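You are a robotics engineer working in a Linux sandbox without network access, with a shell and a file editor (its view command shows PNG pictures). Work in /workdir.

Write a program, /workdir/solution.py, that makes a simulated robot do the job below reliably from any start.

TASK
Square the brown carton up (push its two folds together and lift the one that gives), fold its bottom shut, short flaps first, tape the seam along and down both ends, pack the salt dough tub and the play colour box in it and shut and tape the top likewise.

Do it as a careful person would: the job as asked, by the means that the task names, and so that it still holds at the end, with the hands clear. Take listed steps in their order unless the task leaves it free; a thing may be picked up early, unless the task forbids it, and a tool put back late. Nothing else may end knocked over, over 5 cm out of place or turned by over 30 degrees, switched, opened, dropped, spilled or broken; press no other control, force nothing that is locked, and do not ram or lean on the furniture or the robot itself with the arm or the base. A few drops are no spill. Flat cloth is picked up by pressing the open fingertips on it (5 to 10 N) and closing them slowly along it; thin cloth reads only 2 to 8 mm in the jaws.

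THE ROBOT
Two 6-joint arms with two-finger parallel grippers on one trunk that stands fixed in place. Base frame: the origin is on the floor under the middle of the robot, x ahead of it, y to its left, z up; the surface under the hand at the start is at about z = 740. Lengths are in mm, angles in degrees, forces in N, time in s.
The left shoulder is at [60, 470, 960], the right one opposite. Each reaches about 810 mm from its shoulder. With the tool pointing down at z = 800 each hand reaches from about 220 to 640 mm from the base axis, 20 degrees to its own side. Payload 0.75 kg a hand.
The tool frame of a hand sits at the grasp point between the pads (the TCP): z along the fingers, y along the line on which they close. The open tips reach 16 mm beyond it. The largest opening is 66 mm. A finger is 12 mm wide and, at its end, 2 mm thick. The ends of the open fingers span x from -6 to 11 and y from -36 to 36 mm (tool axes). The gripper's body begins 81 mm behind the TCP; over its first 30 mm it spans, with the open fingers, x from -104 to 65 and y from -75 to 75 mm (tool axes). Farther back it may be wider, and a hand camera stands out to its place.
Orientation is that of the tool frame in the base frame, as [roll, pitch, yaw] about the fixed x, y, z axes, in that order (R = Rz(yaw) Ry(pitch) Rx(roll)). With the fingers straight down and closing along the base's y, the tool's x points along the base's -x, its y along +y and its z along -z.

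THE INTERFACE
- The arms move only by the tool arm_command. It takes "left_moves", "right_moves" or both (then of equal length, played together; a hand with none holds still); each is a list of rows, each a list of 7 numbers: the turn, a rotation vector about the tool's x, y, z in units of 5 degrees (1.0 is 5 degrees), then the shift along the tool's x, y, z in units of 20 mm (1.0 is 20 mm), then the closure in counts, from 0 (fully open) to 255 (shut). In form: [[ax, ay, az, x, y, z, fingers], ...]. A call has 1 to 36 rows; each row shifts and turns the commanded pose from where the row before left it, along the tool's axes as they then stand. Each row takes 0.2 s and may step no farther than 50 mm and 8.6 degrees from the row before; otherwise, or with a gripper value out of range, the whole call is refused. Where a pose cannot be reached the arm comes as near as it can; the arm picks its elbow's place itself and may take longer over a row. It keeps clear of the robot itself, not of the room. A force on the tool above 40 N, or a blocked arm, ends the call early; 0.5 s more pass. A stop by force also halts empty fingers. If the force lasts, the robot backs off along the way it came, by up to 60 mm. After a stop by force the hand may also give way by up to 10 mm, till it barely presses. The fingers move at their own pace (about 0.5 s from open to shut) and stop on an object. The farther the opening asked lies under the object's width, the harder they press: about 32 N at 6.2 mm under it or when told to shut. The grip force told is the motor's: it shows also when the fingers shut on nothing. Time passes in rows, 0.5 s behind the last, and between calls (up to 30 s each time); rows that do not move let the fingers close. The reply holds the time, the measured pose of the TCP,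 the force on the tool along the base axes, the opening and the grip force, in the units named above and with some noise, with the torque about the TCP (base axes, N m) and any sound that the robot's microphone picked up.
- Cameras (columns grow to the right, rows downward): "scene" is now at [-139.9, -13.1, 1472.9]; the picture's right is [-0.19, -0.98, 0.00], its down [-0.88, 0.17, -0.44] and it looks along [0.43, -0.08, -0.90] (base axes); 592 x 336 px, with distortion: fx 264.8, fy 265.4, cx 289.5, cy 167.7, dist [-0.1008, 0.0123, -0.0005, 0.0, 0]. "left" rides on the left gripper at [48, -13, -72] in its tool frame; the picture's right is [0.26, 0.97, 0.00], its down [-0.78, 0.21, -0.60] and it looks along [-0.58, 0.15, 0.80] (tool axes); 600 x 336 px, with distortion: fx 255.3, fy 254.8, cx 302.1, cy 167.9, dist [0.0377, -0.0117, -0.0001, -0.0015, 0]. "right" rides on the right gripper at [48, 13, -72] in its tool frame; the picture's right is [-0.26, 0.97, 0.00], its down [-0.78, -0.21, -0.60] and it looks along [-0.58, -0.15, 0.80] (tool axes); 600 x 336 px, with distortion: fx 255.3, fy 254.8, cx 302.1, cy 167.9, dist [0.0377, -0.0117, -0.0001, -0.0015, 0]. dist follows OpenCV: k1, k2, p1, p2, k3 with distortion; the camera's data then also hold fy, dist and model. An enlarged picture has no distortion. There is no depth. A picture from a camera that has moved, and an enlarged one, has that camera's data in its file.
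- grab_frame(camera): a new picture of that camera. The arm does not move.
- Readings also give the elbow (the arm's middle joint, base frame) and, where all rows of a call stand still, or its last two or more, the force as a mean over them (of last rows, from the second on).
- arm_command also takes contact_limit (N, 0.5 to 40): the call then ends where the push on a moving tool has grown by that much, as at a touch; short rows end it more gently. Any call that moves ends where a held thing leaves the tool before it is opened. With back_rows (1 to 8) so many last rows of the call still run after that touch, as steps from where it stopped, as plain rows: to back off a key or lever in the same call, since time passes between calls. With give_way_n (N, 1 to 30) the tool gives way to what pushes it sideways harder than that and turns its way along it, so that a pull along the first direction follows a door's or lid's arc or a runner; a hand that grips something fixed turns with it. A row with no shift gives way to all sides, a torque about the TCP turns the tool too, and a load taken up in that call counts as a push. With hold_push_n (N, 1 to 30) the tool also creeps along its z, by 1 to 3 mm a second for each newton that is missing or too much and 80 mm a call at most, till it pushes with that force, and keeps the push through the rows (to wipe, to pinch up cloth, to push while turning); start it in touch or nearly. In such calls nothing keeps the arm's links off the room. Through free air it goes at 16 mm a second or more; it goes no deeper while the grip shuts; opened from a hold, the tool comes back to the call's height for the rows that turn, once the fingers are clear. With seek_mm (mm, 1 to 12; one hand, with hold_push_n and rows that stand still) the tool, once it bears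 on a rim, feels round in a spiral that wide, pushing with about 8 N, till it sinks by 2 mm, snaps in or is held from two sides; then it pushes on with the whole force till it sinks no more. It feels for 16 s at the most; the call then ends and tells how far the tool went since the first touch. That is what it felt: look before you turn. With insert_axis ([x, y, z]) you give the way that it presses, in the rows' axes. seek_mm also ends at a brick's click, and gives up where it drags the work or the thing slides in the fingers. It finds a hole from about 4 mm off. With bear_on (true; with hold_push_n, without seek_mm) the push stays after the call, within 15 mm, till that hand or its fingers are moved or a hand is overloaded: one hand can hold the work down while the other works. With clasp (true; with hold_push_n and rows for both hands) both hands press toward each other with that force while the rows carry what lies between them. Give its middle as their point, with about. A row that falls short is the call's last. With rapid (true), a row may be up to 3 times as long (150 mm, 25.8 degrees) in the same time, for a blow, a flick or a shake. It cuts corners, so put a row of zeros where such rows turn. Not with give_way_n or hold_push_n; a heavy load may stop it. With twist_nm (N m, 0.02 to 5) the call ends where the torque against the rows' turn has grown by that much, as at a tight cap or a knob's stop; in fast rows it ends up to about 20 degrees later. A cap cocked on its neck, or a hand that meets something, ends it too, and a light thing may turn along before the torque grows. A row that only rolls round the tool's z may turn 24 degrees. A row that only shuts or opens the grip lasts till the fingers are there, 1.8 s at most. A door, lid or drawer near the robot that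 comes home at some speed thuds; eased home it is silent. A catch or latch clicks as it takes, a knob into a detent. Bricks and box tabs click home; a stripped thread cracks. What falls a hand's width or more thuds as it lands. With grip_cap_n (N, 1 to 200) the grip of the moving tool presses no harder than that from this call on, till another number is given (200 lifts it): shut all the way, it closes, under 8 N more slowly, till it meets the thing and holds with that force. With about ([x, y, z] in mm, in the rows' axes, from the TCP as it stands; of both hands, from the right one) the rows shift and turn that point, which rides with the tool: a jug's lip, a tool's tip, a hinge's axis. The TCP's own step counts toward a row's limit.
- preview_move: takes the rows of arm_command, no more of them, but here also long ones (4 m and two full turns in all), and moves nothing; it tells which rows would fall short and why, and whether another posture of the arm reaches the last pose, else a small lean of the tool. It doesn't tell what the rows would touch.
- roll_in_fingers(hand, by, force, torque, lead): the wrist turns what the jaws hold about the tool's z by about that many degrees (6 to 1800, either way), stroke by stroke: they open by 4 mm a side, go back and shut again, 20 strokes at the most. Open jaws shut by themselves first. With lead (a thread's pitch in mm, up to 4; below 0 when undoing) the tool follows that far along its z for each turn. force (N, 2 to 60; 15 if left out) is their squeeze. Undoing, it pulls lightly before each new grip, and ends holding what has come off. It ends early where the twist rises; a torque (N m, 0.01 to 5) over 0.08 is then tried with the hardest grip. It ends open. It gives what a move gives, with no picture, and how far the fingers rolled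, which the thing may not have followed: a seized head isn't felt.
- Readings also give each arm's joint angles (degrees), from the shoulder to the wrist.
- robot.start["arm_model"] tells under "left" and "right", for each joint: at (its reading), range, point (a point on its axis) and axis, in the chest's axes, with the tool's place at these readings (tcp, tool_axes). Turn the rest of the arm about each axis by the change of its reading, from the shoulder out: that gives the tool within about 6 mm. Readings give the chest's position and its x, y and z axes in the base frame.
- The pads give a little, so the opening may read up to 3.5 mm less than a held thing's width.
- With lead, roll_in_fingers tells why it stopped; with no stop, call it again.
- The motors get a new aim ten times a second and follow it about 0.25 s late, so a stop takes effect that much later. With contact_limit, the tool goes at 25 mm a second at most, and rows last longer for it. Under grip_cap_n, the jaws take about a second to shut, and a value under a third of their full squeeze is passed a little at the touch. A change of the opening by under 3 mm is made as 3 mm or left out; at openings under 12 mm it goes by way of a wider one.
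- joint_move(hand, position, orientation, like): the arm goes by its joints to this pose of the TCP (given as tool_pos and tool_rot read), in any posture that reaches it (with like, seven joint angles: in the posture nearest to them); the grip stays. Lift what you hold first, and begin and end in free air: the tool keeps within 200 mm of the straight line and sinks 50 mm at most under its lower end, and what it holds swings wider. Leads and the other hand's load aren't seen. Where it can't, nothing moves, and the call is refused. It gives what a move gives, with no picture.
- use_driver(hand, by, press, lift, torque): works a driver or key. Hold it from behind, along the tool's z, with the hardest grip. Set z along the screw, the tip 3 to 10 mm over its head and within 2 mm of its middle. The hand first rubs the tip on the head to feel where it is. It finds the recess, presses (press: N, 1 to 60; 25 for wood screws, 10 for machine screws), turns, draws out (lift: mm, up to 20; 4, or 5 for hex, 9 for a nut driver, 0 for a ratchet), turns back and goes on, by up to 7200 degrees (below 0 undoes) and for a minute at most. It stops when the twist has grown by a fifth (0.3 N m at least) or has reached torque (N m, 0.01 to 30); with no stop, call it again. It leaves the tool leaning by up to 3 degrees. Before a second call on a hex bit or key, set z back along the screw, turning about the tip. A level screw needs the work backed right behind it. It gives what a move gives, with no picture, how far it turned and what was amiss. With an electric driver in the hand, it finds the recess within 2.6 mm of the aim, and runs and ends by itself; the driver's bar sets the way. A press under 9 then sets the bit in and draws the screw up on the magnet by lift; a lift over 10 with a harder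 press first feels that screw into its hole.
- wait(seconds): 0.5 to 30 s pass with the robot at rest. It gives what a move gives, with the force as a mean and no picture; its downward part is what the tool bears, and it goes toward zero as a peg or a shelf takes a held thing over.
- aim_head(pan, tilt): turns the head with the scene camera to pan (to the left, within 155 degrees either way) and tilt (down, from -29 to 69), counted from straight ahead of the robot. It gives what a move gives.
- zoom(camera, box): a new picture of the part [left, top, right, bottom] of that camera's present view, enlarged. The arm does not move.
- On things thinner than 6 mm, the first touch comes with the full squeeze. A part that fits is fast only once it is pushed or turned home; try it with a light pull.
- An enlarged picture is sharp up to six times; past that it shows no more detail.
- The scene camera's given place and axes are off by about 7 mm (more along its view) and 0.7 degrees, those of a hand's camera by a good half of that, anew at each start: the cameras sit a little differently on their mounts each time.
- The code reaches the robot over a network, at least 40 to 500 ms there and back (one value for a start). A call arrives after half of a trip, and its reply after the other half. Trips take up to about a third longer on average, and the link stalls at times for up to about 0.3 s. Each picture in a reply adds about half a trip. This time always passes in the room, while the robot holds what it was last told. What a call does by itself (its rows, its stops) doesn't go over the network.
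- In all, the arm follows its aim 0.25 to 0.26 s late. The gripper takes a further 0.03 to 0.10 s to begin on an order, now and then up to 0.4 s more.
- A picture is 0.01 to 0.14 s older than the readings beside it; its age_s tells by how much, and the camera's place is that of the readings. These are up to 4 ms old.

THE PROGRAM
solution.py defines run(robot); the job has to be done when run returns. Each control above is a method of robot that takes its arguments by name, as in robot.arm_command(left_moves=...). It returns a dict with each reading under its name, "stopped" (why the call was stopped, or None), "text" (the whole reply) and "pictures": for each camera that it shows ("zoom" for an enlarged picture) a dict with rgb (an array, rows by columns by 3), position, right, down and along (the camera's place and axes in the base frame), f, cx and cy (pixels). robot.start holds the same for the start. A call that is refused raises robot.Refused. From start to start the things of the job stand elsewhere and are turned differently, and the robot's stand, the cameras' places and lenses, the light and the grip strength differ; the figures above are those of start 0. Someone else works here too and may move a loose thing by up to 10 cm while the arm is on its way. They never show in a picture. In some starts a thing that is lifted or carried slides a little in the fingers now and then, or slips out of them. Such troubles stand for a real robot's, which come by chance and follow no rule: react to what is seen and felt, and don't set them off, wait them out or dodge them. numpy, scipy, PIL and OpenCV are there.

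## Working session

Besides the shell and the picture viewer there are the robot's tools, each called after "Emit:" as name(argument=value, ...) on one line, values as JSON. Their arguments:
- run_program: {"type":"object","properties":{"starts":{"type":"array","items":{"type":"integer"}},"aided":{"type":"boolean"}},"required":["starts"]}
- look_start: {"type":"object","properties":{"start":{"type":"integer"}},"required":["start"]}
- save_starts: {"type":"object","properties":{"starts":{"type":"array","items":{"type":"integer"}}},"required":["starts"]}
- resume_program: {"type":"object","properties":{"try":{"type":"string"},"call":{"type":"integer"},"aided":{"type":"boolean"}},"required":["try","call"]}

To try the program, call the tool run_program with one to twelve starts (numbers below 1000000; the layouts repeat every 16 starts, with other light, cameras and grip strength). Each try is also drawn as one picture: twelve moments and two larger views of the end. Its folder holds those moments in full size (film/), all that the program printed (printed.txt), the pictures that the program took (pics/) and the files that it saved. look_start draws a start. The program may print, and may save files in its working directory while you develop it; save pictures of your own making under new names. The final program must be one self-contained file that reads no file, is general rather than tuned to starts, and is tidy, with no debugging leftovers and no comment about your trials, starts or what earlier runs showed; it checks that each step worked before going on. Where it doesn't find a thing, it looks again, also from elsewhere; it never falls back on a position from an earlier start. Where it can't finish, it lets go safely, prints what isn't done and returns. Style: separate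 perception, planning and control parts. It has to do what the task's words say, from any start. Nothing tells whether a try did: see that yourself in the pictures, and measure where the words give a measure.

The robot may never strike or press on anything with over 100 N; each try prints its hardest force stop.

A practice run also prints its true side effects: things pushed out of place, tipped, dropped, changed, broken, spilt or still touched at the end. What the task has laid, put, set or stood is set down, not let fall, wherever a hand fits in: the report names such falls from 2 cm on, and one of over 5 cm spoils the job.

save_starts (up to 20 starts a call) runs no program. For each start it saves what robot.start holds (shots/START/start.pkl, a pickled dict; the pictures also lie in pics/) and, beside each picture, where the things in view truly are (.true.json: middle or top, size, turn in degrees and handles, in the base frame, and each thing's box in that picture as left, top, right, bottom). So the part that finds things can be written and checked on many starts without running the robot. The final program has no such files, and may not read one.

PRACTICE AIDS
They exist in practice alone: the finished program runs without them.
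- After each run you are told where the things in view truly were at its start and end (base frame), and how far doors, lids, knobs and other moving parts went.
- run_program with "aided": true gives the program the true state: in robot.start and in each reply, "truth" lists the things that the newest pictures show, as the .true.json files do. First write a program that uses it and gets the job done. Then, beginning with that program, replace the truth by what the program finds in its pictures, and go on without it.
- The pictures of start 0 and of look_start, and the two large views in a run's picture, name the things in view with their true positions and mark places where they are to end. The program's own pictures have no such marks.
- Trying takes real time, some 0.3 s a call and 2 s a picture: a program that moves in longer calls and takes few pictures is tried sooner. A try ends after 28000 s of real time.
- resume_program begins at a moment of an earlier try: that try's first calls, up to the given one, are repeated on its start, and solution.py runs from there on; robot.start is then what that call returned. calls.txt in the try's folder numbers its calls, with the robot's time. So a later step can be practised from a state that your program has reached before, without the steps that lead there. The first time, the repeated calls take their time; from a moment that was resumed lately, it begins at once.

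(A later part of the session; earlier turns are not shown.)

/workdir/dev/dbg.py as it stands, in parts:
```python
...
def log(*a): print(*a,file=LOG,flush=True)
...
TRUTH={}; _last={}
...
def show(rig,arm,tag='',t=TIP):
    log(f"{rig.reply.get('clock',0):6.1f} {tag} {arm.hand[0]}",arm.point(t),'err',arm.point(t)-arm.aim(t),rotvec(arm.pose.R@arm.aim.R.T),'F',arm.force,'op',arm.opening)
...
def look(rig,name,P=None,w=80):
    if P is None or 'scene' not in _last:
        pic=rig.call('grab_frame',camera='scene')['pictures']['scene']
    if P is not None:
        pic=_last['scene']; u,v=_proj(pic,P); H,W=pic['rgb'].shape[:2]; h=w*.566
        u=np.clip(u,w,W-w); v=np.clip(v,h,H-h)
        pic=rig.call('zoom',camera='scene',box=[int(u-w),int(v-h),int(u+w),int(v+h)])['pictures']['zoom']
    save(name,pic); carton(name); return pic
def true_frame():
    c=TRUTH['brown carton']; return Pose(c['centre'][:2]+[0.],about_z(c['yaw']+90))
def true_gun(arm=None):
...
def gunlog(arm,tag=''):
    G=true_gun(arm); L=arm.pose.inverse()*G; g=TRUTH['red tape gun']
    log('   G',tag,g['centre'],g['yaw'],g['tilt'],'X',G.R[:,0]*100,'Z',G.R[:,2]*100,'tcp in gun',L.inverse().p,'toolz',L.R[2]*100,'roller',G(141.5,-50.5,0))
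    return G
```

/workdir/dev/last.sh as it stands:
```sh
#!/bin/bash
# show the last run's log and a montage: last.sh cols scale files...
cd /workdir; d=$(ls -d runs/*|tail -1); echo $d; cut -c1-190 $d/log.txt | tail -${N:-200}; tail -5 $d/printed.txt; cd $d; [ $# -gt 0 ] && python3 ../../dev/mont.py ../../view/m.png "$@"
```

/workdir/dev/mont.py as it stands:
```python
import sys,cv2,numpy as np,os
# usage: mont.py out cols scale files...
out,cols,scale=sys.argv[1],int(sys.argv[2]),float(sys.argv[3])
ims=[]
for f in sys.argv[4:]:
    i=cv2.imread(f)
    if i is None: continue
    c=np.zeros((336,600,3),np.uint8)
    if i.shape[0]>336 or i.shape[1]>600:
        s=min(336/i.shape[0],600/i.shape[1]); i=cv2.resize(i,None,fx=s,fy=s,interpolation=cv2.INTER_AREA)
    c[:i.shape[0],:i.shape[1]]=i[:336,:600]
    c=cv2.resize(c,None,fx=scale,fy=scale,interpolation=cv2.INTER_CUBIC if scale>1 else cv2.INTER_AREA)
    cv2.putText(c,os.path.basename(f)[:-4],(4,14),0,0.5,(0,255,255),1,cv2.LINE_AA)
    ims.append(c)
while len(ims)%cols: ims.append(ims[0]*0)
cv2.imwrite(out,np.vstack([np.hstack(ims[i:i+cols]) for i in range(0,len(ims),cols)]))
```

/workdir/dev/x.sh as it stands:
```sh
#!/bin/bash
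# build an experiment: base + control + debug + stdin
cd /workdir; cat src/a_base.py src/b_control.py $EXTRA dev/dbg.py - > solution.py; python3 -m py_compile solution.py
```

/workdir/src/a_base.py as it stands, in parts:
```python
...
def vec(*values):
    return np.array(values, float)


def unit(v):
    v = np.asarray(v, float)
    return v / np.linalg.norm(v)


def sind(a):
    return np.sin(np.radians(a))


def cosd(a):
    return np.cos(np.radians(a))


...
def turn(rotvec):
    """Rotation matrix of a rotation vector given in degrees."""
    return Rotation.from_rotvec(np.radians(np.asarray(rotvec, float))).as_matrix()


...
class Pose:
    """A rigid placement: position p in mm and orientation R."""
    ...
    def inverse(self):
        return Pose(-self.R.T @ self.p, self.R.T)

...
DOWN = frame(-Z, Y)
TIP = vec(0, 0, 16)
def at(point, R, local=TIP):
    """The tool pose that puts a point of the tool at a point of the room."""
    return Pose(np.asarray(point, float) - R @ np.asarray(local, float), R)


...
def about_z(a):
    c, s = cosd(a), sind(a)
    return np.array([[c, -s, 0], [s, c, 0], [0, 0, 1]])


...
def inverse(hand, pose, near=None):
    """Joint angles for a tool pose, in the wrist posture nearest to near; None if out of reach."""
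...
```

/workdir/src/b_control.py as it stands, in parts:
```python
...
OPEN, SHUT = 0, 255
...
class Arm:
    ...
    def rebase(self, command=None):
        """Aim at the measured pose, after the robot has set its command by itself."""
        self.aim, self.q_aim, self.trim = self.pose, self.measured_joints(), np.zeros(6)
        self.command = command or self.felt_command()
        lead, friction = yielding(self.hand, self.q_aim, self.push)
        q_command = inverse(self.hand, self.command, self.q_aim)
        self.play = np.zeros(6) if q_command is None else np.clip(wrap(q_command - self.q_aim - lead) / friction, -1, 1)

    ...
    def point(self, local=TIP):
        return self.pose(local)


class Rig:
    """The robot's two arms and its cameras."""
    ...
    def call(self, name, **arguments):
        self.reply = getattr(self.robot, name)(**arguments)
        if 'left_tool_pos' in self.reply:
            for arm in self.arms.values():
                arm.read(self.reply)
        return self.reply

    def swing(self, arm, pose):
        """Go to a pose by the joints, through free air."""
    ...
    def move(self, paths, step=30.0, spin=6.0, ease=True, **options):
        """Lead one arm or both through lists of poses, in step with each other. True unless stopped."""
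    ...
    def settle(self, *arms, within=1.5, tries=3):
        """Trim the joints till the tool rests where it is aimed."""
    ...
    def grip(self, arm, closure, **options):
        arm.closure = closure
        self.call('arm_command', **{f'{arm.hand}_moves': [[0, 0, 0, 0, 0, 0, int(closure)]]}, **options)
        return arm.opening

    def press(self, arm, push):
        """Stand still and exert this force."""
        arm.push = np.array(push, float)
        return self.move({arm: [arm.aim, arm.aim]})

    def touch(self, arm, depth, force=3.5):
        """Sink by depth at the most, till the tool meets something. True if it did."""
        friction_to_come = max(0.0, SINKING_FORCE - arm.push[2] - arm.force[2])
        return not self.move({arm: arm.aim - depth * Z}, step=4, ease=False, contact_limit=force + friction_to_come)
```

View /workdir/view/m.png

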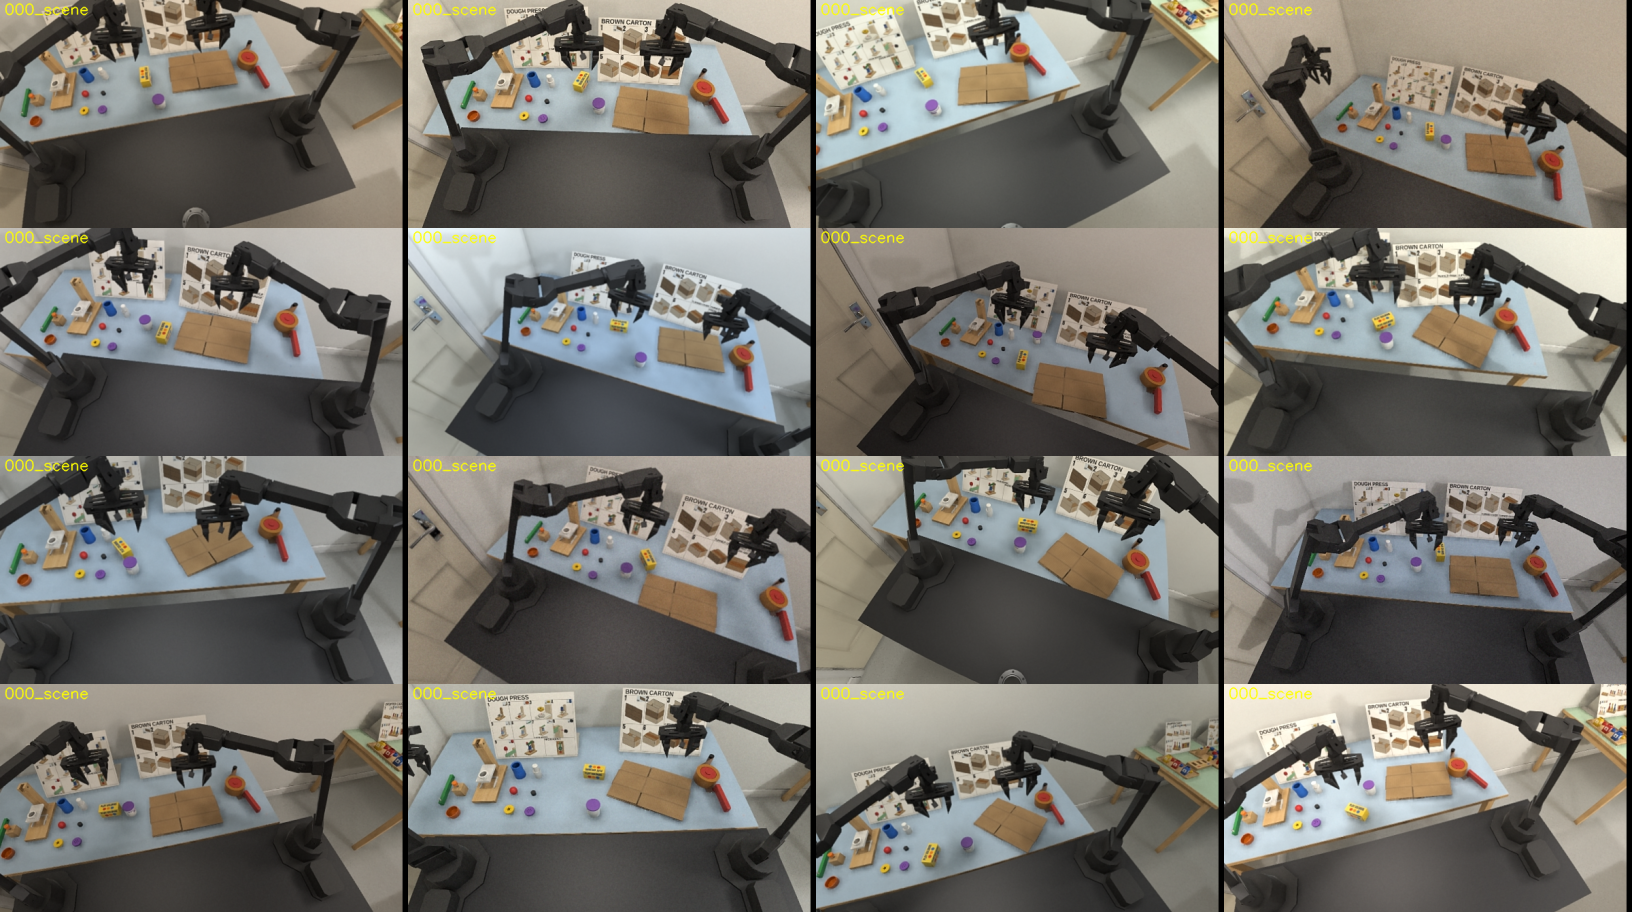

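```bash
cd /workdir; dev/x.sh <<'EOF'
def run(robot):
    rig=Rig(robot); L,R=rig.left,rig.right
    rig.swing(L,Pose((330,250,1000),DOWN)); 
    rig.call('aim_head',pan=-25,tilt=50); look(rig,'s0')
    G=true_gun(); C=true_frame()
    Rg=G.R@about_z(180)@DOWN
    p=G(-50,-18,0)
    rig.swing(R,at(p+150*Z,Rg)); log(R.q)
    rig.grip(R,70)
    rig.move({R:at(p,Rg)}); rig.settle(R); show(rig,R,'at')
    rig.grip(R,SHUT); rig.grip(R,SHUT); show(rig,R,'gripped'); look(rig,'s1'); gunlog(R)
    piv=G(153,-18,-29)
    R.push=vec(0,0,2.5)
    for a in (20,40,55):
        q=piv+G.R@turn([0,a,0])@vec(-203,0,29)
        rig.move({R:at(q,Rg)},step=20); show(rig,R,f'a{a}'); look(rig,f'a{a}',G(50,0,100),110); gunlog(R)
    R.push=vec(0,0,4.5)
    rig.move({R:R.aim+70*Z}); show(rig,R,'up'); look(rig,'up',G(50,0,150),110); gunlog(R)
    q0=R.q[5]; T=R.aim(TIP); log(R.q)
    goal=vec(400,-260,1030)
    total=90-(180+TRUTH['red tape gun']['yaw']); total+=360*(q0>0)
    rig.move({R:[at(T+(goal-T)*s,about_z(total*s)@Rg) for s in np.linspace(0,1,12)[1:]]},spin=8); log(R.q)
    look(rig,'yaw',goal-100*Z,110); gunlog(R)
    for t in (20,32,45):
        rig.move({R:at(goal,turn([t,0,0])@about_z(90)@DOWN)}); look(rig,f't{t}',goal-100*Z,110); gunlog(R)
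EOF
```

```text
(no output)
```

Emit:
run_program(starts=[11], aided=true)

```text
start 11: the program crashed; ended at 3 s after 3 calls; force stops 0; side effects: none; picture: runs/027_start11/film.png
truly, at the start (base frame, mm): brown carton middle [403.0, -195.0, 742.0], turned -90.0 degrees; salt dough tub middle [414.0, 79.0, 771.0], turned 88.0 degrees; brown carton inside top [361.0, -195.0, 813.0], turned -90.0 degrees; play colour box middle [519.0, -40.0, 765.0], turned -175.0 degrees; brown carton back wall middle [403.0, -335.0, 751.0], turned to 178.0 degrees (shut 90.0, open 0.0); brown carton back top flap middle [487.0, -335.0, 751.0], turned to 0.0 degrees (shut 90.0, open 0.0); brown carton back bottom flap middle [319.0, -335.0, 751.0], turned to 0.0 degrees (shut 90.0, open 0.0); brown carton left wall middle [403.0, -165.0, 748.0], turned to 2.0 degrees (shut 90.0, open 0.0); brown carton front top flap middle [487.0, -195.0, 742.0], turned to 0.0 degrees (shut 90.0, open 0.0); brown carton front bottom flap middle [319.0, -195.0, 742.0], turned to 0.0 degrees (shut 90.0, open 0.0); brown carton left top flap middle [483.0, -165.0, 748.0], turned to 0.0 degrees (shut 90.0, open 0.0); brown carton left bottom flap middle [323.0, -165.0, 748.0], turned to 0.0 degrees (shut 90.0, open 0.0); noodle die middle [328.0, 250.0, 747.0], turned 90.0 degrees; pin cap middle [423.0, 250.0, 749.0], turned 90.0 degrees; red tape gun middle [442.0, -571.0, 769.0], turned 10.0 degrees; press piston middle [528.0, 245.0, 777.0], turned 90.0 degrees
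truly, at the end (base frame, mm): brown carton middle [403.0, -195.0, 742.0], turned -90.0 degrees; salt dough tub middle [414.0, 79.0, 771.0], turned 88.0 degrees; brown carton inside top [361.0, -195.0, 813.0], turned -90.0 degrees; play colour box middle [519.0, -40.0, 765.0], turned -175.0 degrees; brown carton back wall middle [403.0, -335.0, 751.0], turned to 178.0 degrees (shut 90.0, open 0.0); brown carton back top flap middle [487.0, -335.0, 751.0], turned to 0.0 degrees (shut 90.0, open 0.0); brown carton back bottom flap middle [319.0, -335.0, 751.0], turned to 0.0 degrees (shut 90.0, open 0.0); noodle die middle [328.0, 250.0, 747.0], turned 90.0 degrees; star die middle [338.0, 340.0, 747.0], turned 90.0 degrees; pin cap middle [423.0, 250.0, 749.0], turned 90.0 degrees; brown carton left wall middle [403.0, -165.0, 748.0], turned to 2.0 degrees (shut 90.0, open 0.0); brown carton front top flap middle [487.0, -195.0, 742.0], turned to 0.0 degrees (shut 90.0, open 0.0); brown carton front bottom flap middle [319.0, -195.0, 742.0], turned to 0.0 degrees (shut 90.0, open 0.0); lever knob middle [433.0, 340.0, 757.0], turned 90.0 degrees; brown carton left top flap middle [483.0, -165.0, 748.0], turned to 0.0 degrees (shut 90.0, open 0.0); brown carton left bottom flap middle [323.0, -165.0, 748.0], turned to 0.0 degrees (shut 90.0, open 0.0)
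truly, parts that move: brown carton back wall turns from 90 (shut) to 0 (open) degrees: 178 at the start, 178 to 178 on the way, 178 at the end; brown carton back top flap turns from 90 (shut) to 0 (open) degrees: 0 at the start, 0 to 0 on the way, 0 at the end; brown carton back bottom flap turns from 90 (shut) to 0 (open) degrees: 0 at the start, 0 to 0 on the way, 0 at the end; brown carton left wall turns from 90 (shut) to 0 (open) degrees: 2 at the start, 2 to 2 on the way, 2 at the end; brown carton front top flap turns from 90 (shut) to 0 (open) degrees: 0 at the start, 0 to 0 on the way, 0 at the end; brown carton front bottom flap turns from 90 (shut) to 0 (open) degrees: 0 at the start, 0 to 0 on the way, 0 at the end; brown carton left top flap turns from 90 (shut) to 0 (open) degrees: 0 at the start, 0 to 0 on the way, 0 at the end; brown carton left bottom flap turns from 90 (shut) to 0 (open) degrees: 0 at the start, 0 to 0 on the way, 0 at the end
Traceback (most recent call last):
  File "solution.py", line 384, in run
    G=true_gun(); C=true_frame()
  File "solution.py", line 365, in true_gun
    g=TRUTH['red tape gun']; c=np.array(g['centre']); h=np.array(g['handles'][0])
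      ~~~~~^^^^^^^^^^^^^^^^
KeyError: 'red tape gun'
```

```bash
cd /workdir; dev/last.sh 3 0.9 a40.png up.png yaw.png t20.png t32.png t45.png | grep -v "   T " | cut -c1-175 | sed 's/bbf.*//'; tail -3 runs/027*/calls.txt 
```

```text
runs/027_start11
    G=true_gun(); C=true_frame()
  File "solution.py", line 365, in true_gun
    g=TRUTH['red tape gun']; c=np.array(g['centre']); h=np.array(g['handles'][0])
      ~~~~~^^^^^^^^^^^^^^^^
KeyError: 'red tape gun'
1 1.9 s joint_move
2 3.3 s aim_head
3 3.4 s grab_frame[ WARN:0@0.006] global loadsave.cpp:275 findDecoder imread_('a40.png'): can't open/read file: check file path/integrity
[ WARN:0@0.006] global loadsave.cpp:275 findDecoder imread_('up.png'): can't open/read file: check file path/integrity
[ WARN:0@0.006] global loadsave.cpp:275 findDecoder imread_('yaw.png'): can't open/read file: check file path/integrity
[ WARN:0@0.006] global loadsave.cpp:275 findDecoder imread_('t20.png'): can't open/read file: check file path/integrity
[ WARN:0@0.006] global loadsave.cpp:275 findDecoder imread_('t32.png'): can't open/read file: check file path/integrity
[ WARN:0@0.006] global loadsave.cpp:275 findDecoder imread_('t45.png'): can't open/read file: check file path/integrity
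Traceback (most recent call last):
  File "/workdir/runs/027_start11/../../dev/mont.py", line 16, in <module>
    cv2.imwrite(out,np.vstack([np.hstack(ims[i:i+cols]) for i in range(0,len(ims),cols)]))
                    ~~~~~~~~~^^^^^^^^^^^^^^^^^^^^^^^^^^^^^^^^^^^^^^^^^^^^^^^^^^^^^^^^^^^^
ValueError: need at least one array to concatenate
```

View /workdir/view/m.png

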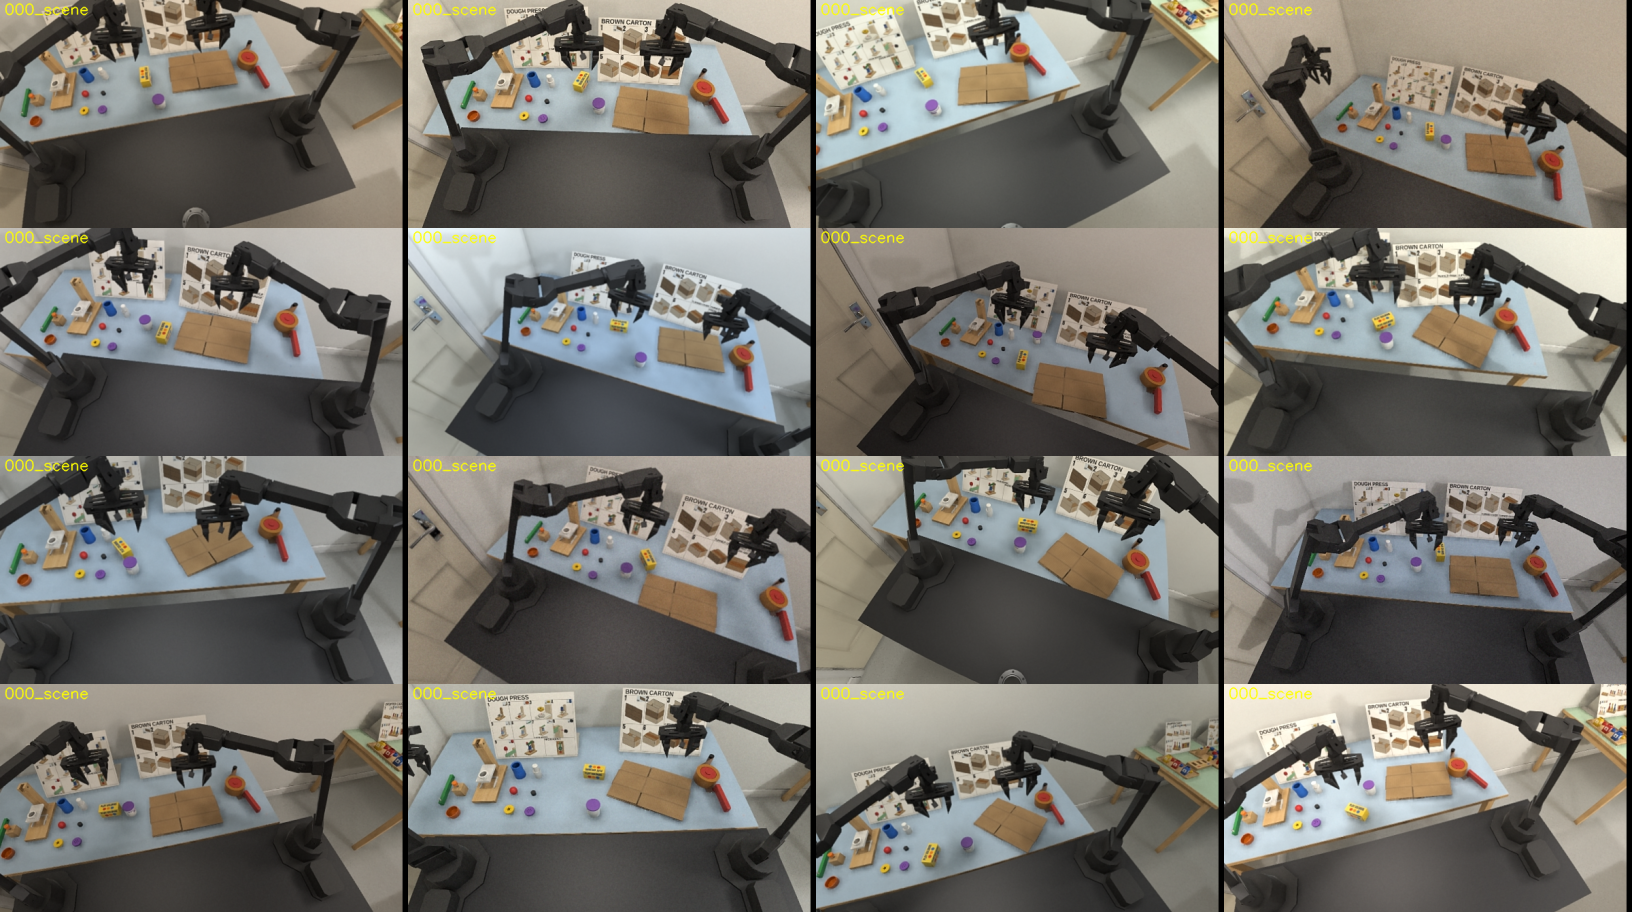

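```bash
cd /workdir; cat > dev/last.sh <<'EOF'
#!/bin/bash
# show the last run's log and a montage: last.sh cols scale files...
cd /workdir; d=$(ls -d runs/*|tail -1); echo $d $(wc -l < $d/calls.txt) calls; cut -c1-175 $d/log.txt | tail -${N:-200}; tail -3 $d/printed.txt
python3 -c "import cv2,numpy as np; cv2.imwrite('view/m.png',np.zeros((8,8,3),'uint8'))"
cd $d; if [ $# -gt 0 ]; then c=$1; s=$2; shift 2; f=$(for i in "$@"; do [ -f $i ] && echo $i; [ -f $i.png ] && echo $i.png; done); [ -n "$f" ] && python3 ../../dev/mont.py ../../view/m.png $c $s $f; fi; true
EOF
cat >> dev/dbg.py <<'EOF'
_init=Rig.__init__
def _init2(self,robot):
    _init(self,robot)
    for t in robot.start.get('truth') or []: TRUTH[t['name']]=t
Rig.__init__=_init2
EOF
sed -n '/^def run/,$p' solution.py > /tmp/r.py; dev/x.sh < /tmp/r.py
```

```text
(no output)
```

Emit:
run_program(starts=[11], aided=true)

```text
start 11: the program ran to its end; ended at 30 s after 25 calls; force stops 0; side effects: parcel gun is still touched; picture: runs/028_start11/film.png
truly, at the start (base frame, mm): brown carton middle [403.0, -195.0, 742.0], turned -90.0 degrees; salt dough tub middle [414.0, 79.0, 771.0], turned 88.0 degrees; brown carton inside top [361.0, -195.0, 813.0], turned -90.0 degrees; play colour box middle [519.0, -40.0, 765.0], turned -175.0 degrees; brown carton back wall middle [403.0, -335.0, 751.0], turned to 178.0 degrees (shut 90.0, open 0.0); brown carton back top flap middle [487.0, -335.0, 751.0], turned to 0.0 degrees (shut 90.0, open 0.0); brown carton back bottom flap middle [319.0, -335.0, 751.0], turned to 0.0 degrees (shut 90.0, open 0.0); brown carton left wall middle [403.0, -165.0, 748.0], turned to 2.0 degrees (shut 90.0, open 0.0); brown carton front top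 flap middle [487.0, -195.0, 742.0], turned to 0.0 degrees (shut 90.0, open 0.0); brown carton front bottom flap middle [319.0, -195.0, 742.0], turned to 0.0 degrees (shut 90.0, open 0.0); brown carton left top flap middle [483.0, -165.0, 748.0], turned to 0.0 degrees (shut 90.0, open 0.0); brown carton left bottom flap middle [323.0, -165.0, 748.0], turned to 0.0 degrees (shut 90.0, open 0.0); noodle die middle [328.0, 250.0, 747.0], turned 90.0 degrees; pin cap middle [423.0, 250.0, 749.0], turned 90.0 degrees; red tape gun middle [442.0, -571.0, 769.0], turned 10.0 degrees; press piston middle [528.0, 245.0, 777.0], turned 90.0 degrees
truly, at the end (base frame, mm): brown carton middle [403.0, -195.0, 742.0], turned -90.0 degrees; salt dough tub middle [414.0, 79.0, 771.0], turned 88.0 degrees; brown carton inside top [361.0, -195.0, 813.0], turned -90.0 degrees; play colour box middle [519.0, -40.0, 765.0], turned -175.0 degrees; red tape gun middle [417.0, -281.0, 985.0], turned -92.0 degrees; noodle die middle [328.0, 250.0, 747.0], turned 90.0 degrees; star die middle [338.0, 340.0, 747.0], turned 90.0 degrees; pin cap middle [423.0, 250.0, 749.0], turned 90.0 degrees; lever knob middle [433.0, 340.0, 757.0], turned 90.0 degrees; brown carton back wall middle [403.0, -335.0, 751.0], turned to 178.0 degrees (shut 90.0, open 0.0); press piston middle [528.0, 245.0, 777.0], turned 90.0 degrees; brown carton back bottom flap middle [319.0, -335.0, 751.0], turned to 0.0 degrees (shut 90.0, open 0.0); brown carton back top flap middle [487.0, -335.0, 751.0], turned to 0.0 degrees (shut 90.0, open 0.0); brown carton left wall middle [403.0, -165.0, 748.0], turned to 2.0 degrees (shut 90.0, open 0.0); press barrel middle [538.0, 335.0, 775.0], turned 90.0 degrees; brown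 carton front bottom flap middle [319.0, -195.0, 742.0], turned to 0.0 degrees (shut 90.0, open 0.0)
truly, parts that move: brown carton back wall turns from 90 (shut) to 0 (open) degrees: 178 at the start, 178 to 178 on the way, 178 at the end; brown carton back top flap turns from 90 (shut) to 0 (open) degrees: 0 at the start, 0 to 0 on the way, 0 at the end; brown carton back bottom flap turns from 90 (shut) to 0 (open) degrees: 0 at the start, 0 to 0 on the way, 0 at the end; brown carton left wall turns from 90 (shut) to 0 (open) degrees: 2 at the start, 2 to 2 on the way, 2 at the end; brown carton front top flap turns from 90 (shut) to 0 (open) degrees: 0 at the start, 0 to 0 on the way, 0 at the end; brown carton front bottom flap turns from 90 (shut) to 0 (open) degrees: 0 at the start, 0 to 0 on the way, 0 at the end; brown carton left top flap turns from 90 (shut) to 0 (open) degrees: 0 at the start, 0 to 0 on the way, 0 at the end; brown carton left bottom flap turns from 90 (shut) to 0 (open) degrees: 0 at the start, 0 to 0 on the way, 0 at the end
```

```bash
cd /workdir; dev/last.sh 3 0.8 a40 up yaw t20 t32 t45 | grep -v "   T "
```

```text
runs/028_start11 25 calls
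[-20.6   5.3 108.2   0.   66.5 148.5]
   8.5 at r [ 394.7 -597.7  768.5] err [-1.2 -0.3 -0.5] [-0.1 -0.   0.1] F [ 2.8 -1.2  3. ] op 48.0
  10.8 gripped r [ 393.9 -597.5  767.5] err [-1.9 -0.1 -1.5] [-0.   0.2 -0.1] F [0.9 0.5 6.5] op 21.8
   G  [442.0, -572.0, 769.0] 10.0 0 X [98.7 16.3 -0. ] Z [  0.  -0. 100.] tcp in gun [-51.5 -17.3  14.5] toolz [  -0.3   -0.  -100. ] roller [ 589.8 -598.7  769. ]
  12.5 a20 r [ 416.1 -593.8  833.2] err [-1.6 -0.2 -3.5] [ 0.1  0.4 -0. ] F [-0.8 -0.9 -9.7] op 21.8
   G  [462.0, -570.0, 820.0] 9.0 18 X [ 94.3  12.9 -30.6] Z [30.9  0.4 95.1] tcp in gun [-55.2 -16.9  13.6] toolz [ 30.   -3.3 -95.3] roller [ 601.7 -601.9  774.8]
  14.2 a40 r [ 459.9 -586.2  890.2] err [-1.2 -0.2 -2.5] [0.1 0.5 0.1] F [-11.2   1.5  -5.6] op 21.8
   G  [504.0, -562.0, 874.0] 9.0 21 X [ 92.3  14.2 -35.7] Z [34.7  9.3 93.3] tcp in gun [-55.6 -17.7  12.5] toolz [ 34.9   4.  -93.6] roller [ 643.  -591.7  825.3]
  15.8 a55 r [ 502.7 -578.8  919.9] err [-1.8 -0.5 -3. ] [ 0.2  0.7 -0. ] F [-12.6   1.6  -5.6] op 21.8
   G  [547.0, -555.0, 904.0] 9.0 22 X [ 91.9  13.1 -37.3] Z [37.4  1.7 92.7] tcp in gun [-55.5 -16.9  12.7] toolz [ 36.1  -2.9 -93.2] roller [ 683.5 -586.5  849.6]
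  17.3 up r [ 504.  -578.   990.9] err [-0.6  0.3 -2. ] [0.  0.5 0.1] F [-0.1 -0.4 -9.1] op 21.8
   G  [547.0, -554.0, 973.0] 9.0 24 X [ 90.3  13.9 -40.6] Z [40.3  5.4 91.4] tcp in gun [-55.9 -17.1  12.4] toolz [ 39.8  -0.5 -91.7] roller [ 682.3 -584.2  915.1]
[-13.6  20.1  72.6  -0.1  87.7 156.3]
[ 31.7   7.7  83.1   0.3  89.2 -59.1]
   G  [415.0, -304.0, 1011.0] -90.0 25 X [ -2.2 -90.6 -42.2] Z [ -2.8 -42.1  90.6] tcp in gun [-54.8 -16.9  13.1] toolz [ 41.7  -1.8 -90.9] roller [ 361.5 -430.7  950.5]
   G  [417.0, -297.0, 997.0] -91.0 44 X [ -2.1 -71.9 -69.4] Z [  1.3 -69.5  71.9] tcp in gun [-55.3 -18.2  12.1] toolz [ 40.8   1.8 -91.3] roller [ 363.5 -398.4  900. ]
   G  [416.0, -290.0, 990.0] -92.0 56 X [ -3.2 -55.9 -82.8] Z [  3.  -82.9  55.9] tcp in gun [-54.7 -18.4  11.9] toolz [ 40.8   3.9 -91.2] roller [ 361.  -369.5  875. ]
   G  [417.0, -282.0, 986.0] -92.0 69 X [ -3.2 -35.8 -93.3] Z [ -3.2 -93.3  35.9] tcp in gun [-54.9 -18.1  11.3] toolz [ 41.3  -1.4 -91.1] roller [ 362.1 -330.5  854.9]
```

View /workdir/view/m.png

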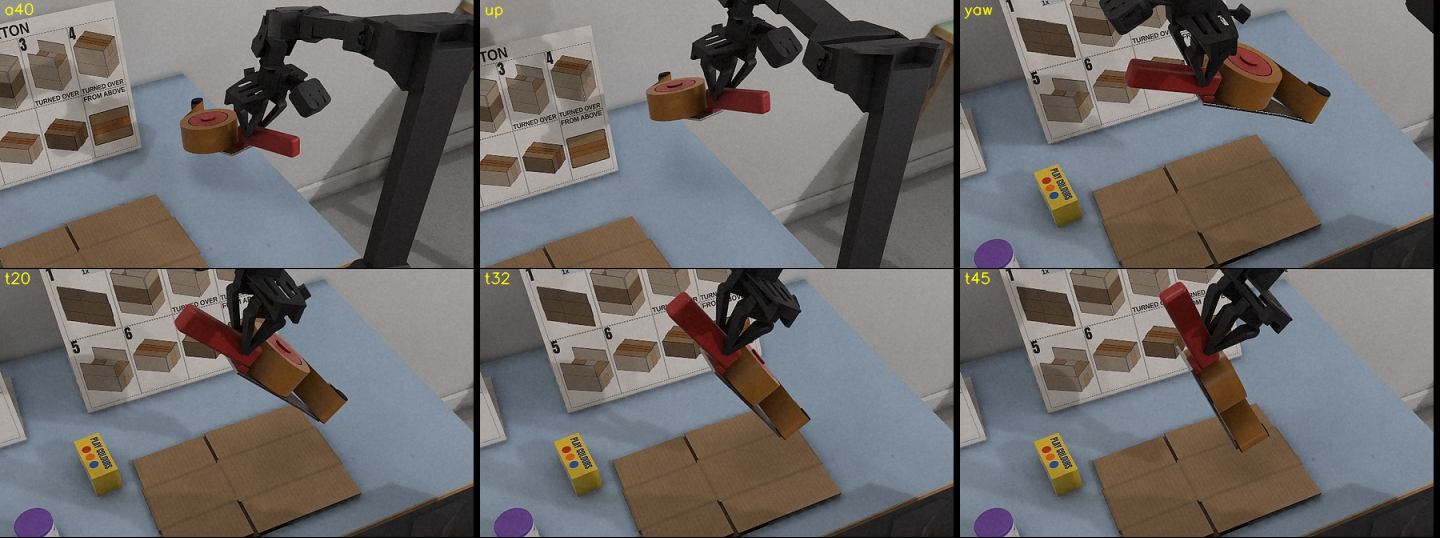

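```bash
cd /workdir; dev/x.sh <<'EOF'
def run(robot):
    rig=Rig(robot); L,R=rig.left,rig.right
    R.push=vec(0,0,4.5); R.rebase()
    rig.call('aim_head',pan=-15,tilt=55); look(rig,'s0'); G=gunlog(R)
    H=R.pose.inverse()*G   # gun in tool
    def tool(p,lean,tau=180):
        s=vec(cosd(tau),sind(tau),0); X_=-Z*cosd(lean)-s*sind(lean); Y_=-s*cosd(lean)+Z*sind(lean)
        Rg=np.column_stack([X_,Y_,np.cross(X_,Y_)])
        return at(p,Rg,vec(141.5,-50.5,0))*H.inverse()
    rl=H(141.5,-50.5,0)
    rig.move({R:tool((440,-165,820),0)},step=20); look(rig,'a',(400,-165,780),60); gunlog(R); log(R.q)
    rig.move({R:tool((440,-165,760),0)},step=10)
    rig.press(R,(0,0,-5)); show(rig,R,f'press',rl); look(rig,f'p',(400,-165,780),60); gunlog(R)
    for j in range(3):
        rig.move({R:R.aim-35*X},step=9); show(rig,R,f'roll',rl); look(rig,f'r{j}',(400,-165,780),60); gunlog(R)
    R.push=vec(0,0,4.5)
    rig.move({R:R.aim+25*Z},step=9); show(rig,R,f'lift',rl); look(rig,f'l',(400,-165,780),60)
EOF
```

```text
(no output)
```

Emit:
resume_program(try="028_start11", call=25, aided=true)

```text
start 11: the program ran to its end; ended at 42 s after 15 calls; force stops 0; side effects: parcel gun is still touched; picture: runs/029_start11/film.png
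truly, at the start (base frame, mm): brown carton middle [403.0, -195.0, 742.0], turned -90.0 degrees; salt dough tub middle [414.0, 79.0, 771.0], turned 88.0 degrees; brown carton inside top [361.0, -195.0, 813.0], turned -90.0 degrees; play colour box middle [519.0, -40.0, 765.0], turned -175.0 degrees; brown carton back wall middle [403.0, -335.0, 751.0], turned to 178.0 degrees (shut 90.0, open 0.0); brown carton back top flap middle [487.0, -335.0, 751.0], turned to 0.0 degrees (shut 90.0, open 0.0); brown carton back bottom flap middle [319.0, -335.0, 751.0], turned to 0.0 degrees (shut 90.0, open 0.0); brown carton left wall middle [403.0, -165.0, 748.0], turned to 2.0 degrees (shut 90.0, open 0.0); brown carton front top flap middle [487.0, -195.0, 742.0], turned to 0.0 degrees (shut 90.0, open 0.0); brown carton front bottom flap middle [319.0, -195.0, 742.0], turned to 0.0 degrees (shut 90.0, open 0.0); brown carton left top flap middle [483.0, -165.0, 748.0], turned to 0.0 degrees (shut 90.0, open 0.0); brown carton left bottom flap middle [323.0, -165.0, 748.0], turned to 0.0 degrees (shut 90.0, open 0.0); noodle die middle [328.0, 250.0, 747.0], turned 90.0 degrees; pin cap middle [423.0, 250.0, 749.0], turned 90.0 degrees; red tape gun middle [442.0, -571.0, 769.0], turned 10.0 degrees; press piston middle [528.0, 245.0, 777.0], turned 90.0 degrees
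truly, at the end (base frame, mm): brown carton middle [403.0, -195.0, 742.0], turned -90.0 degrees; salt dough tub middle [414.0, 79.0, 771.0], turned 88.0 degrees; brown carton inside top [361.0, -195.0, 813.0], turned -90.0 degrees; play colour box middle [519.0, -40.0, 765.0], turned -175.0 degrees; red tape gun middle [390.0, -165.0, 929.0], turned -8.0 degrees; brown carton left wall middle [403.0, -165.0, 748.0], turned to 2.0 degrees (shut 90.0, open 0.0); brown carton left bottom flap middle [323.0, -165.0, 748.0], turned to 0.4 degrees (shut 90.0, open 0.0); brown carton front bottom flap middle [319.0, -195.0, 742.0], turned to 0.0 degrees (shut 90.0, open 0.0); noodle die middle [328.0, 250.0, 747.0], turned 90.0 degrees; brown carton left top flap middle [483.0, -165.0, 748.0], turned to 0.0 degrees (shut 90.0, open 0.0); star die middle [338.0, 340.0, 747.0], turned 90.0 degrees; pin cap middle [423.0, 250.0, 749.0], turned 90.0 degrees; brown carton front top flap middle [487.0, -195.0, 742.0], turned to 0.1 degrees (shut 90.0, open 0.0); lever knob middle [433.0, 340.0, 757.0], turned 90.0 degrees; brown carton back wall middle [403.0, -335.0, 751.0], turned to 178.0 degrees (shut 90.0, open 0.0); brown carton back bottom flap middle [319.0, -335.0, 751.0], turned to 0.0 degrees (shut 90.0, open 0.0)
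truly, parts that move: brown carton back wall turns from 90 (shut) to 0 (open) degrees: 178 at the start, 178 to 178 on the way, 178 at the end; brown carton back top flap turns from 90 (shut) to 0 (open) degrees: 0 at the start, 0 to 0 on the way, 0 at the end; brown carton back bottom flap turns from 90 (shut) to 0 (open) degrees: 0 at the start, 0 to 0 on the way, 0 at the end; brown carton left wall turns from 90 (shut) to 0 (open) degrees: 2 at the start, 2 to 2 on the way, 2 at the end; brown carton front top flap turns from 90 (shut) to 0 (open) degrees: 0 at the start, 0 to 0.1 on the way, 0.1 at the end; brown carton front bottom flap turns from 90 (shut) to 0 (open) degrees: 0 at the start, 0 to 0 on the way, 0 at the end; brown carton left top flap turns from 90 (shut) to 0 (open) degrees: 0 at the start, 0 to 0 on the way, 0 at the end; brown carton left bottom flap turns from 90 (shut) to 0 (open) degrees: 0 at the start, 0 to 0.4 on the way, 0.4 at the end
```

```bash
cd /workdir; dev/last.sh 3 0.8 a p r0 r1 r2 l | sed 's/bbf.*//'
```

```text
runs/029_start11 40 calls
   T s0 ([403.0, -195.0, 742.0], -90.0, 0) 
   G  [417.0, -282.0, 985.0] -93.0 69 X [ -2.3 -35.8 -93.3] Z [ -1.1 -93.3  35.9] tcp in gun [-55.3 -18.4  11.2] toolz [ 41.1  -0.2 -91.1] roller [ 363.2 -331.7  853.8]
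   T a ([403.0, -195.0, 742.0], -90.0, 0) 
   G  [496.0, -167.0, 967.0] 10.0 90 X [   2.1    0.  -100. ] Z [  -0. -100.   -0.] tcp in gun [-54.9 -19.1  11.4] toolz [ 40.5   0.8 -91.4] roller [ 448.4 -167.   824.5]
[  14.8   18.7   95.4   73.1   66.8 -109.8]
  35.9 press r [ 445.7 -162.3  762.7] err [5.7 2.7 2.7] [ 1.  -0.2 -1.2] F [ 1.5 -0.8  6.3] op 21.8
   T p ([403.0, -195.0, 742.0], -90.0, 0) 
   G  [496.0, -166.0, 904.0] 41.0 90 X [   0.     0.1 -100. ] Z [  5.  -99.9  -0.1] tcp in gun [-55.3 -19.6  10.4] toolz [ 39.7   6.4 -91.6] roller [ 445.6 -168.4  762.5]
  37.4 roll r [ 411.5 -162.3  762.7] err [6.5 2.7 2.7] [ 0.7 -0.5 -1.1] F [9.6 2.7 0. ] op 21.8
   T r0 ([403.0, -195.0, 742.0], -90.0, 0) 
   G  [461.0, -166.0, 904.0] 15.0 90 X [  -0.2   -0.1 -100. ] Z [ -5.1 -99.9   0.1] tcp in gun [-55.6 -18.8  11.4] toolz [ 40.   -2.7 -91.6] roller [ 410.3 -163.5  762.6]
  39.0 roll r [ 376.7 -163.2  762.9] err [6.7 1.8 2.9] [ 0.7 -0.5 -1.1] F [ 8.3  1.8 -0.2] op 21.8
   T r1 ([403.0, -195.0, 742.0], -90.0, 0) 
   G  [427.0, -166.0, 904.0] 12.0 90 X [   0.8    0.  -100. ] Z [  -0.1 -100.    -0. ] tcp in gun [-56.  -19.6  11.3] toolz [ 40.1   1.6 -91.6] roller [ 377.7 -166.   762.1]
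  40.5 roll r [ 342.2 -160.8  762.8] err [7.2 4.2 2.8] [ 1.1 -0.3 -1.2] F [8.3 2.1 0.3] op 21.8
   T r2 ([403.0, -195.0, 742.0], -90.0, 0) 
   G  [392.0, -165.0, 904.0] 36.0 90 X [   0.    0. -100.] Z [  -0.1 -100.    -0. ] tcp in gun [-55.5 -19.1  11.3] toolz [ 39.5   1.8 -91.9] roller [ 341.5 -164.9  762.5]
  41.8 lift r [ 339.9 -163.7  786.9] err [4.9 1.3 1.9] [ 0.4 -0.4 -0.5] F [  0.2   0.6 -11.2] op 21.8
   T l ([403.0, -195.0, 742.0], -90.0, 0) 
```

View /workdir/view/m.png

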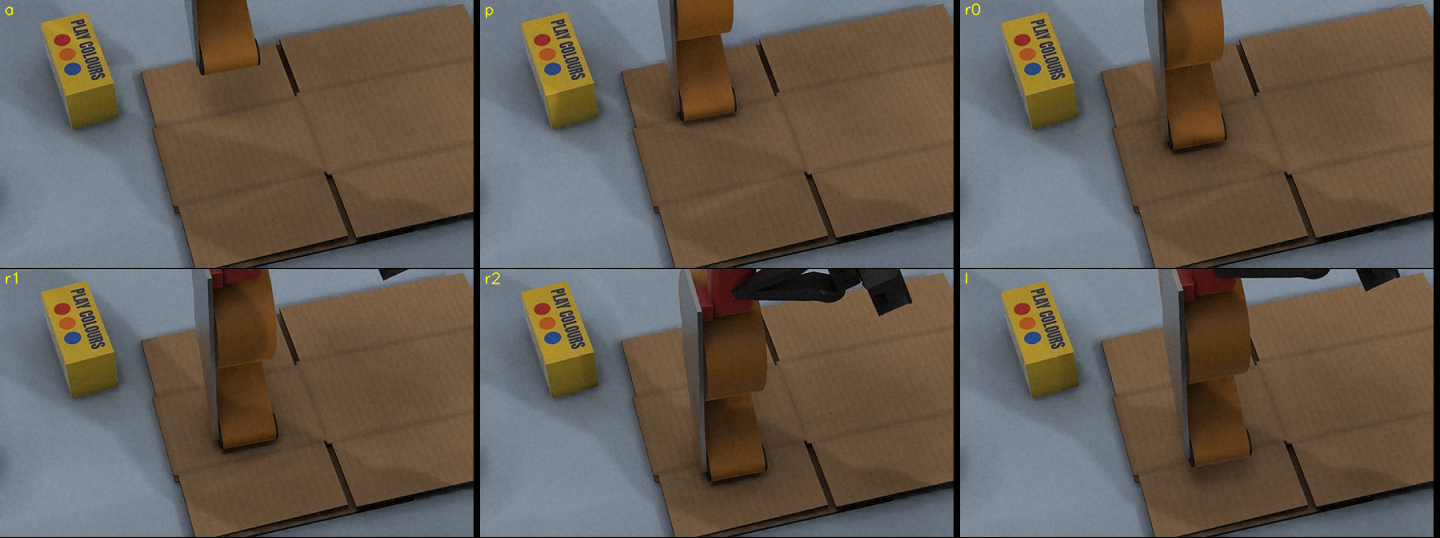

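```bash
cd /workdir
dev/x.sh <<'EOF'
def run(robot):
    rig=Rig(robot); L,R=rig.left,rig.right
    rig.swing(L,Pose((330,250,1000),DOWN)); rig.swing(R,Pose((330,-330,980),DOWN))
    rig.call('aim_head',pan=0,tilt=52); look(rig,'s0')
    C=true_frame(); t=np.array(TRUTH['salt dough tub']['centre'])
    p=vec(t[0],t[1],782)
    rig.move({L:at(p+70*Z,DOWN)}); rig.settle(L); rig.move({L:at(p,DOWN)},step=15); rig.grip(L,SHUT,grip_cap_n=20); rig.grip(L,SHUT); show(rig,L,'tub')
    q=vec(300,340,782)
    rig.move({L:[at(p+15*Z,DOWN),at(q+15*Z,DOWN)]}); show(rig,L,'carry'); rig.move({L:at(q,DOWN)},step=8); rig.grip(L,OPEN,grip_cap_n=200); rig.move({L:at(q+120*Z,DOWN)})
    L.closure=R.closure=SHUT
    RL=C.R@turn([-42,0,0])@DOWN; RR=C.R@turn([12,0,0])@DOWN
    rig.move({L:[at(C(0,130,860),RL),at(C(0,115,762),RL)],R:[at(C(0,-255,860),RR),at(C(0,-255,762),RR)]})
    rig.touch(L,40); rig.touch(R,40); show(rig,L,'touch'); show(rig,R,'touch')
    zl,zr=L.point()[2],R.point()[2]
    L.push=vec(0,0,-2)
    rig.move({L:at(C(0,99,zl),RL),R:[at(C(0,-255,zr+3),RR),at(C(0,-240,zr+3),RR)]},step=8); show(rig,L,'in'); show(rig,R,'in'); look(rig,'in',C(0,-60,780),100)
    F=14
    L.push=C.R@vec(0,-F,-3); R.push=C.R@vec(0,F,0); rig.move({L:[L.aim]*2,R:[R.aim]*2}); show(rig,L,'push'); show(rig,R,'push'); look(rig,'push',C(0,-60,780),100)
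    y0=C.inverse()(R.point())[1]; yl=C.inverse()(L.point())[1]
    for th in (6,10,15,22,30,45,60,75,86):
        F=np.interp(th,(6,15,30,60),(14,10,5,2.5))
        c=vec(0,-100-140*cosd(th),140*sind(th)); d=unit(vec(0,100,0)-c)
        R.push=C.R@d*F; L.push=-C.R@vec(0,d[1]*F,3)
        rig.move({R:at(C(0,y0+140*(1-cosd(th))-3.5*sind(th),zr+3+140*(sind(th)-sind(2))),RR),L:at(C(0,yl,zl),RL)},step=10); show(rig,R,f'th{th}'); look(rig,f't{th}',C(0,-60,780),100)
    R.push=L.push=np.zeros(3)
    rig.move({R:[at(C(0,-100-140*cosd(th)-10,zr+140*sind(th)),RR) for th in (75,60,45)]},step=10); look(rig,'rel',C(0,-60,780),100)
    rig.move({R:R.aim+vec(0,-30,80),L:[L.aim+vec(0,15,10),L.aim+vec(0,40,100)]}); rig.call('wait',seconds=5); look(rig,'end',C(0,-60,780),100)
EOF
```

```text
(no output)
```

Emit:
run_program(starts=[12], aided=true)

```text
start 12: the program ran to its end; ended at 48 s after 42 calls; force stops 0; side effects: none; picture: runs/030_start12/film.png
truly, at the start (base frame, mm): brown carton middle [403.0, 5.0, 742.0], turned -90.0 degrees; salt dough tub middle [442.0, 196.0, 771.0], turned 13.0 degrees; brown carton inside top [361.0, 5.0, 813.0], turned -90.0 degrees; play colour box middle [466.0, 296.0, 765.0], turned -91.0 degrees; brown carton back bottom flap middle [319.0, -135.0, 751.0], turned to 0.0 degrees (shut 90.0, open 0.0); brown carton back wall middle [403.0, -135.0, 751.0], turned to 178.0 degrees (shut 90.0, open 0.0); brown carton front bottom flap middle [319.0, 5.0, 742.0], turned to 0.0 degrees (shut 90.0, open 0.0); brown carton left bottom flap middle [323.0, 35.0, 748.0], turned to 0.0 degrees (shut 90.0, open 0.0); brown carton back top flap middle [487.0, -135.0, 751.0], turned to 0.0 degrees (shut 90.0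, open 0.0); brown carton left wall middle [403.0, 35.0, 748.0], turned to 2.0 degrees (shut 90.0, open 0.0); brown carton front top flap middle [487.0, 5.0, 742.0], turned to 0.0 degrees (shut 90.0, open 0.0); brown carton left top flap middle [483.0, 35.0, 748.0], turned to 0.0 degrees (shut 90.0, open 0.0); pin cap middle [423.0, 450.0, 749.0], turned 90.0 degrees; press piston middle [528.0, 445.0, 777.0], turned 90.0 degrees; noodle die middle [328.0, 450.0, 747.0], turned 90.0 degrees; red tape gun middle [442.0, -371.0, 769.0], turned 10.0 degrees
truly, at the end (base frame, mm): brown carton middle [397.0, 12.0, 742.0], turned -90.0 degrees; salt dough tub middle [301.0, 340.0, 771.0], turned 13.0 degrees; brown carton inside top [355.0, 12.0, 813.0], turned -90.0 degrees; play colour box middle [466.0, 296.0, 765.0], turned -91.0 degrees; brown carton left wall middle [397.0, 52.0, 779.0], turned to 29.0 degrees (shut 90.0, open 0.0); brown carton left top flap middle [477.0, 52.0, 779.0], turned to 0.0 degrees (shut 90.0, open 0.0); brown carton left bottom flap middle [317.0, 51.0, 779.0], turned to -0.0 degrees (shut 90.0, open 0.0); brown carton back wall middle [398.0, -110.0, 814.0], turned to 151.0 degrees (shut 90.0, open 0.0); brown carton right wall middle [399.0, -150.0, 776.0], turned to 29.0 degrees (shut 90.0, open 0.0); brown carton back top flap middle [482.0, -110.0, 814.0], turned to 0.0 degrees (shut 90.0, open 0.0); brown carton right top flap middle [479.0, -150.0, 776.0], turned to -0.0 degrees (shut 90.0, open 0.0); brown carton back bottom flap middle [314.0, -111.0, 814.0], turned to 0.0 degrees (shut 90.0, open 0.0); brown carton front top flap middle [481.0, 13.0, 742.0], turned to 0.0 degrees (shut 90.0, open 0.0); brown carton right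 bottom flap middle [319.0, -151.0, 776.0], turned to -0.0 degrees (shut 90.0, open 0.0); brown carton front bottom flap middle [314.0, 11.0, 742.0], turned to 0.5 degrees (shut 90.0, open 0.0); red tape gun middle [442.0, -371.0, 769.0], turned 10.0 degrees
truly, parts that move: brown carton back bottom flap turns from 90 (shut) to 0 (open) degrees: 0 at the start, 0 to 0 on the way, 0 at the end; brown carton back wall turns from 90 (shut) to 0 (open) degrees: 178 at the start, 97.7 to 178 on the way, 151 at the end; brown carton front bottom flap turns from 90 (shut) to 0 (open) degrees: 0 at the start, 0 to 0.5 on the way, 0.5 at the end; brown carton left bottom flap turns from 90 (shut) to 0 (open) degrees: 0 at the start, 0 to 0 on the way, -0 at the end; brown carton back top flap turns from 90 (shut) to 0 (open) degrees: 0 at the start, 0 to 0 on the way, 0 at the end; brown carton left wall turns from 90 (shut) to 0 (open) degrees: 2 at the start, 2 to 82.3 on the way, 29 at the end; brown carton front top flap turns from 90 (shut) to 0 (open) degrees: 0 at the start, 0 to 0 on the way, 0 at the end; brown carton left top flap turns from 90 (shut) to 0 (open) degrees: 0 at the start, 0 to 0 on the way, 0 at the end
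```

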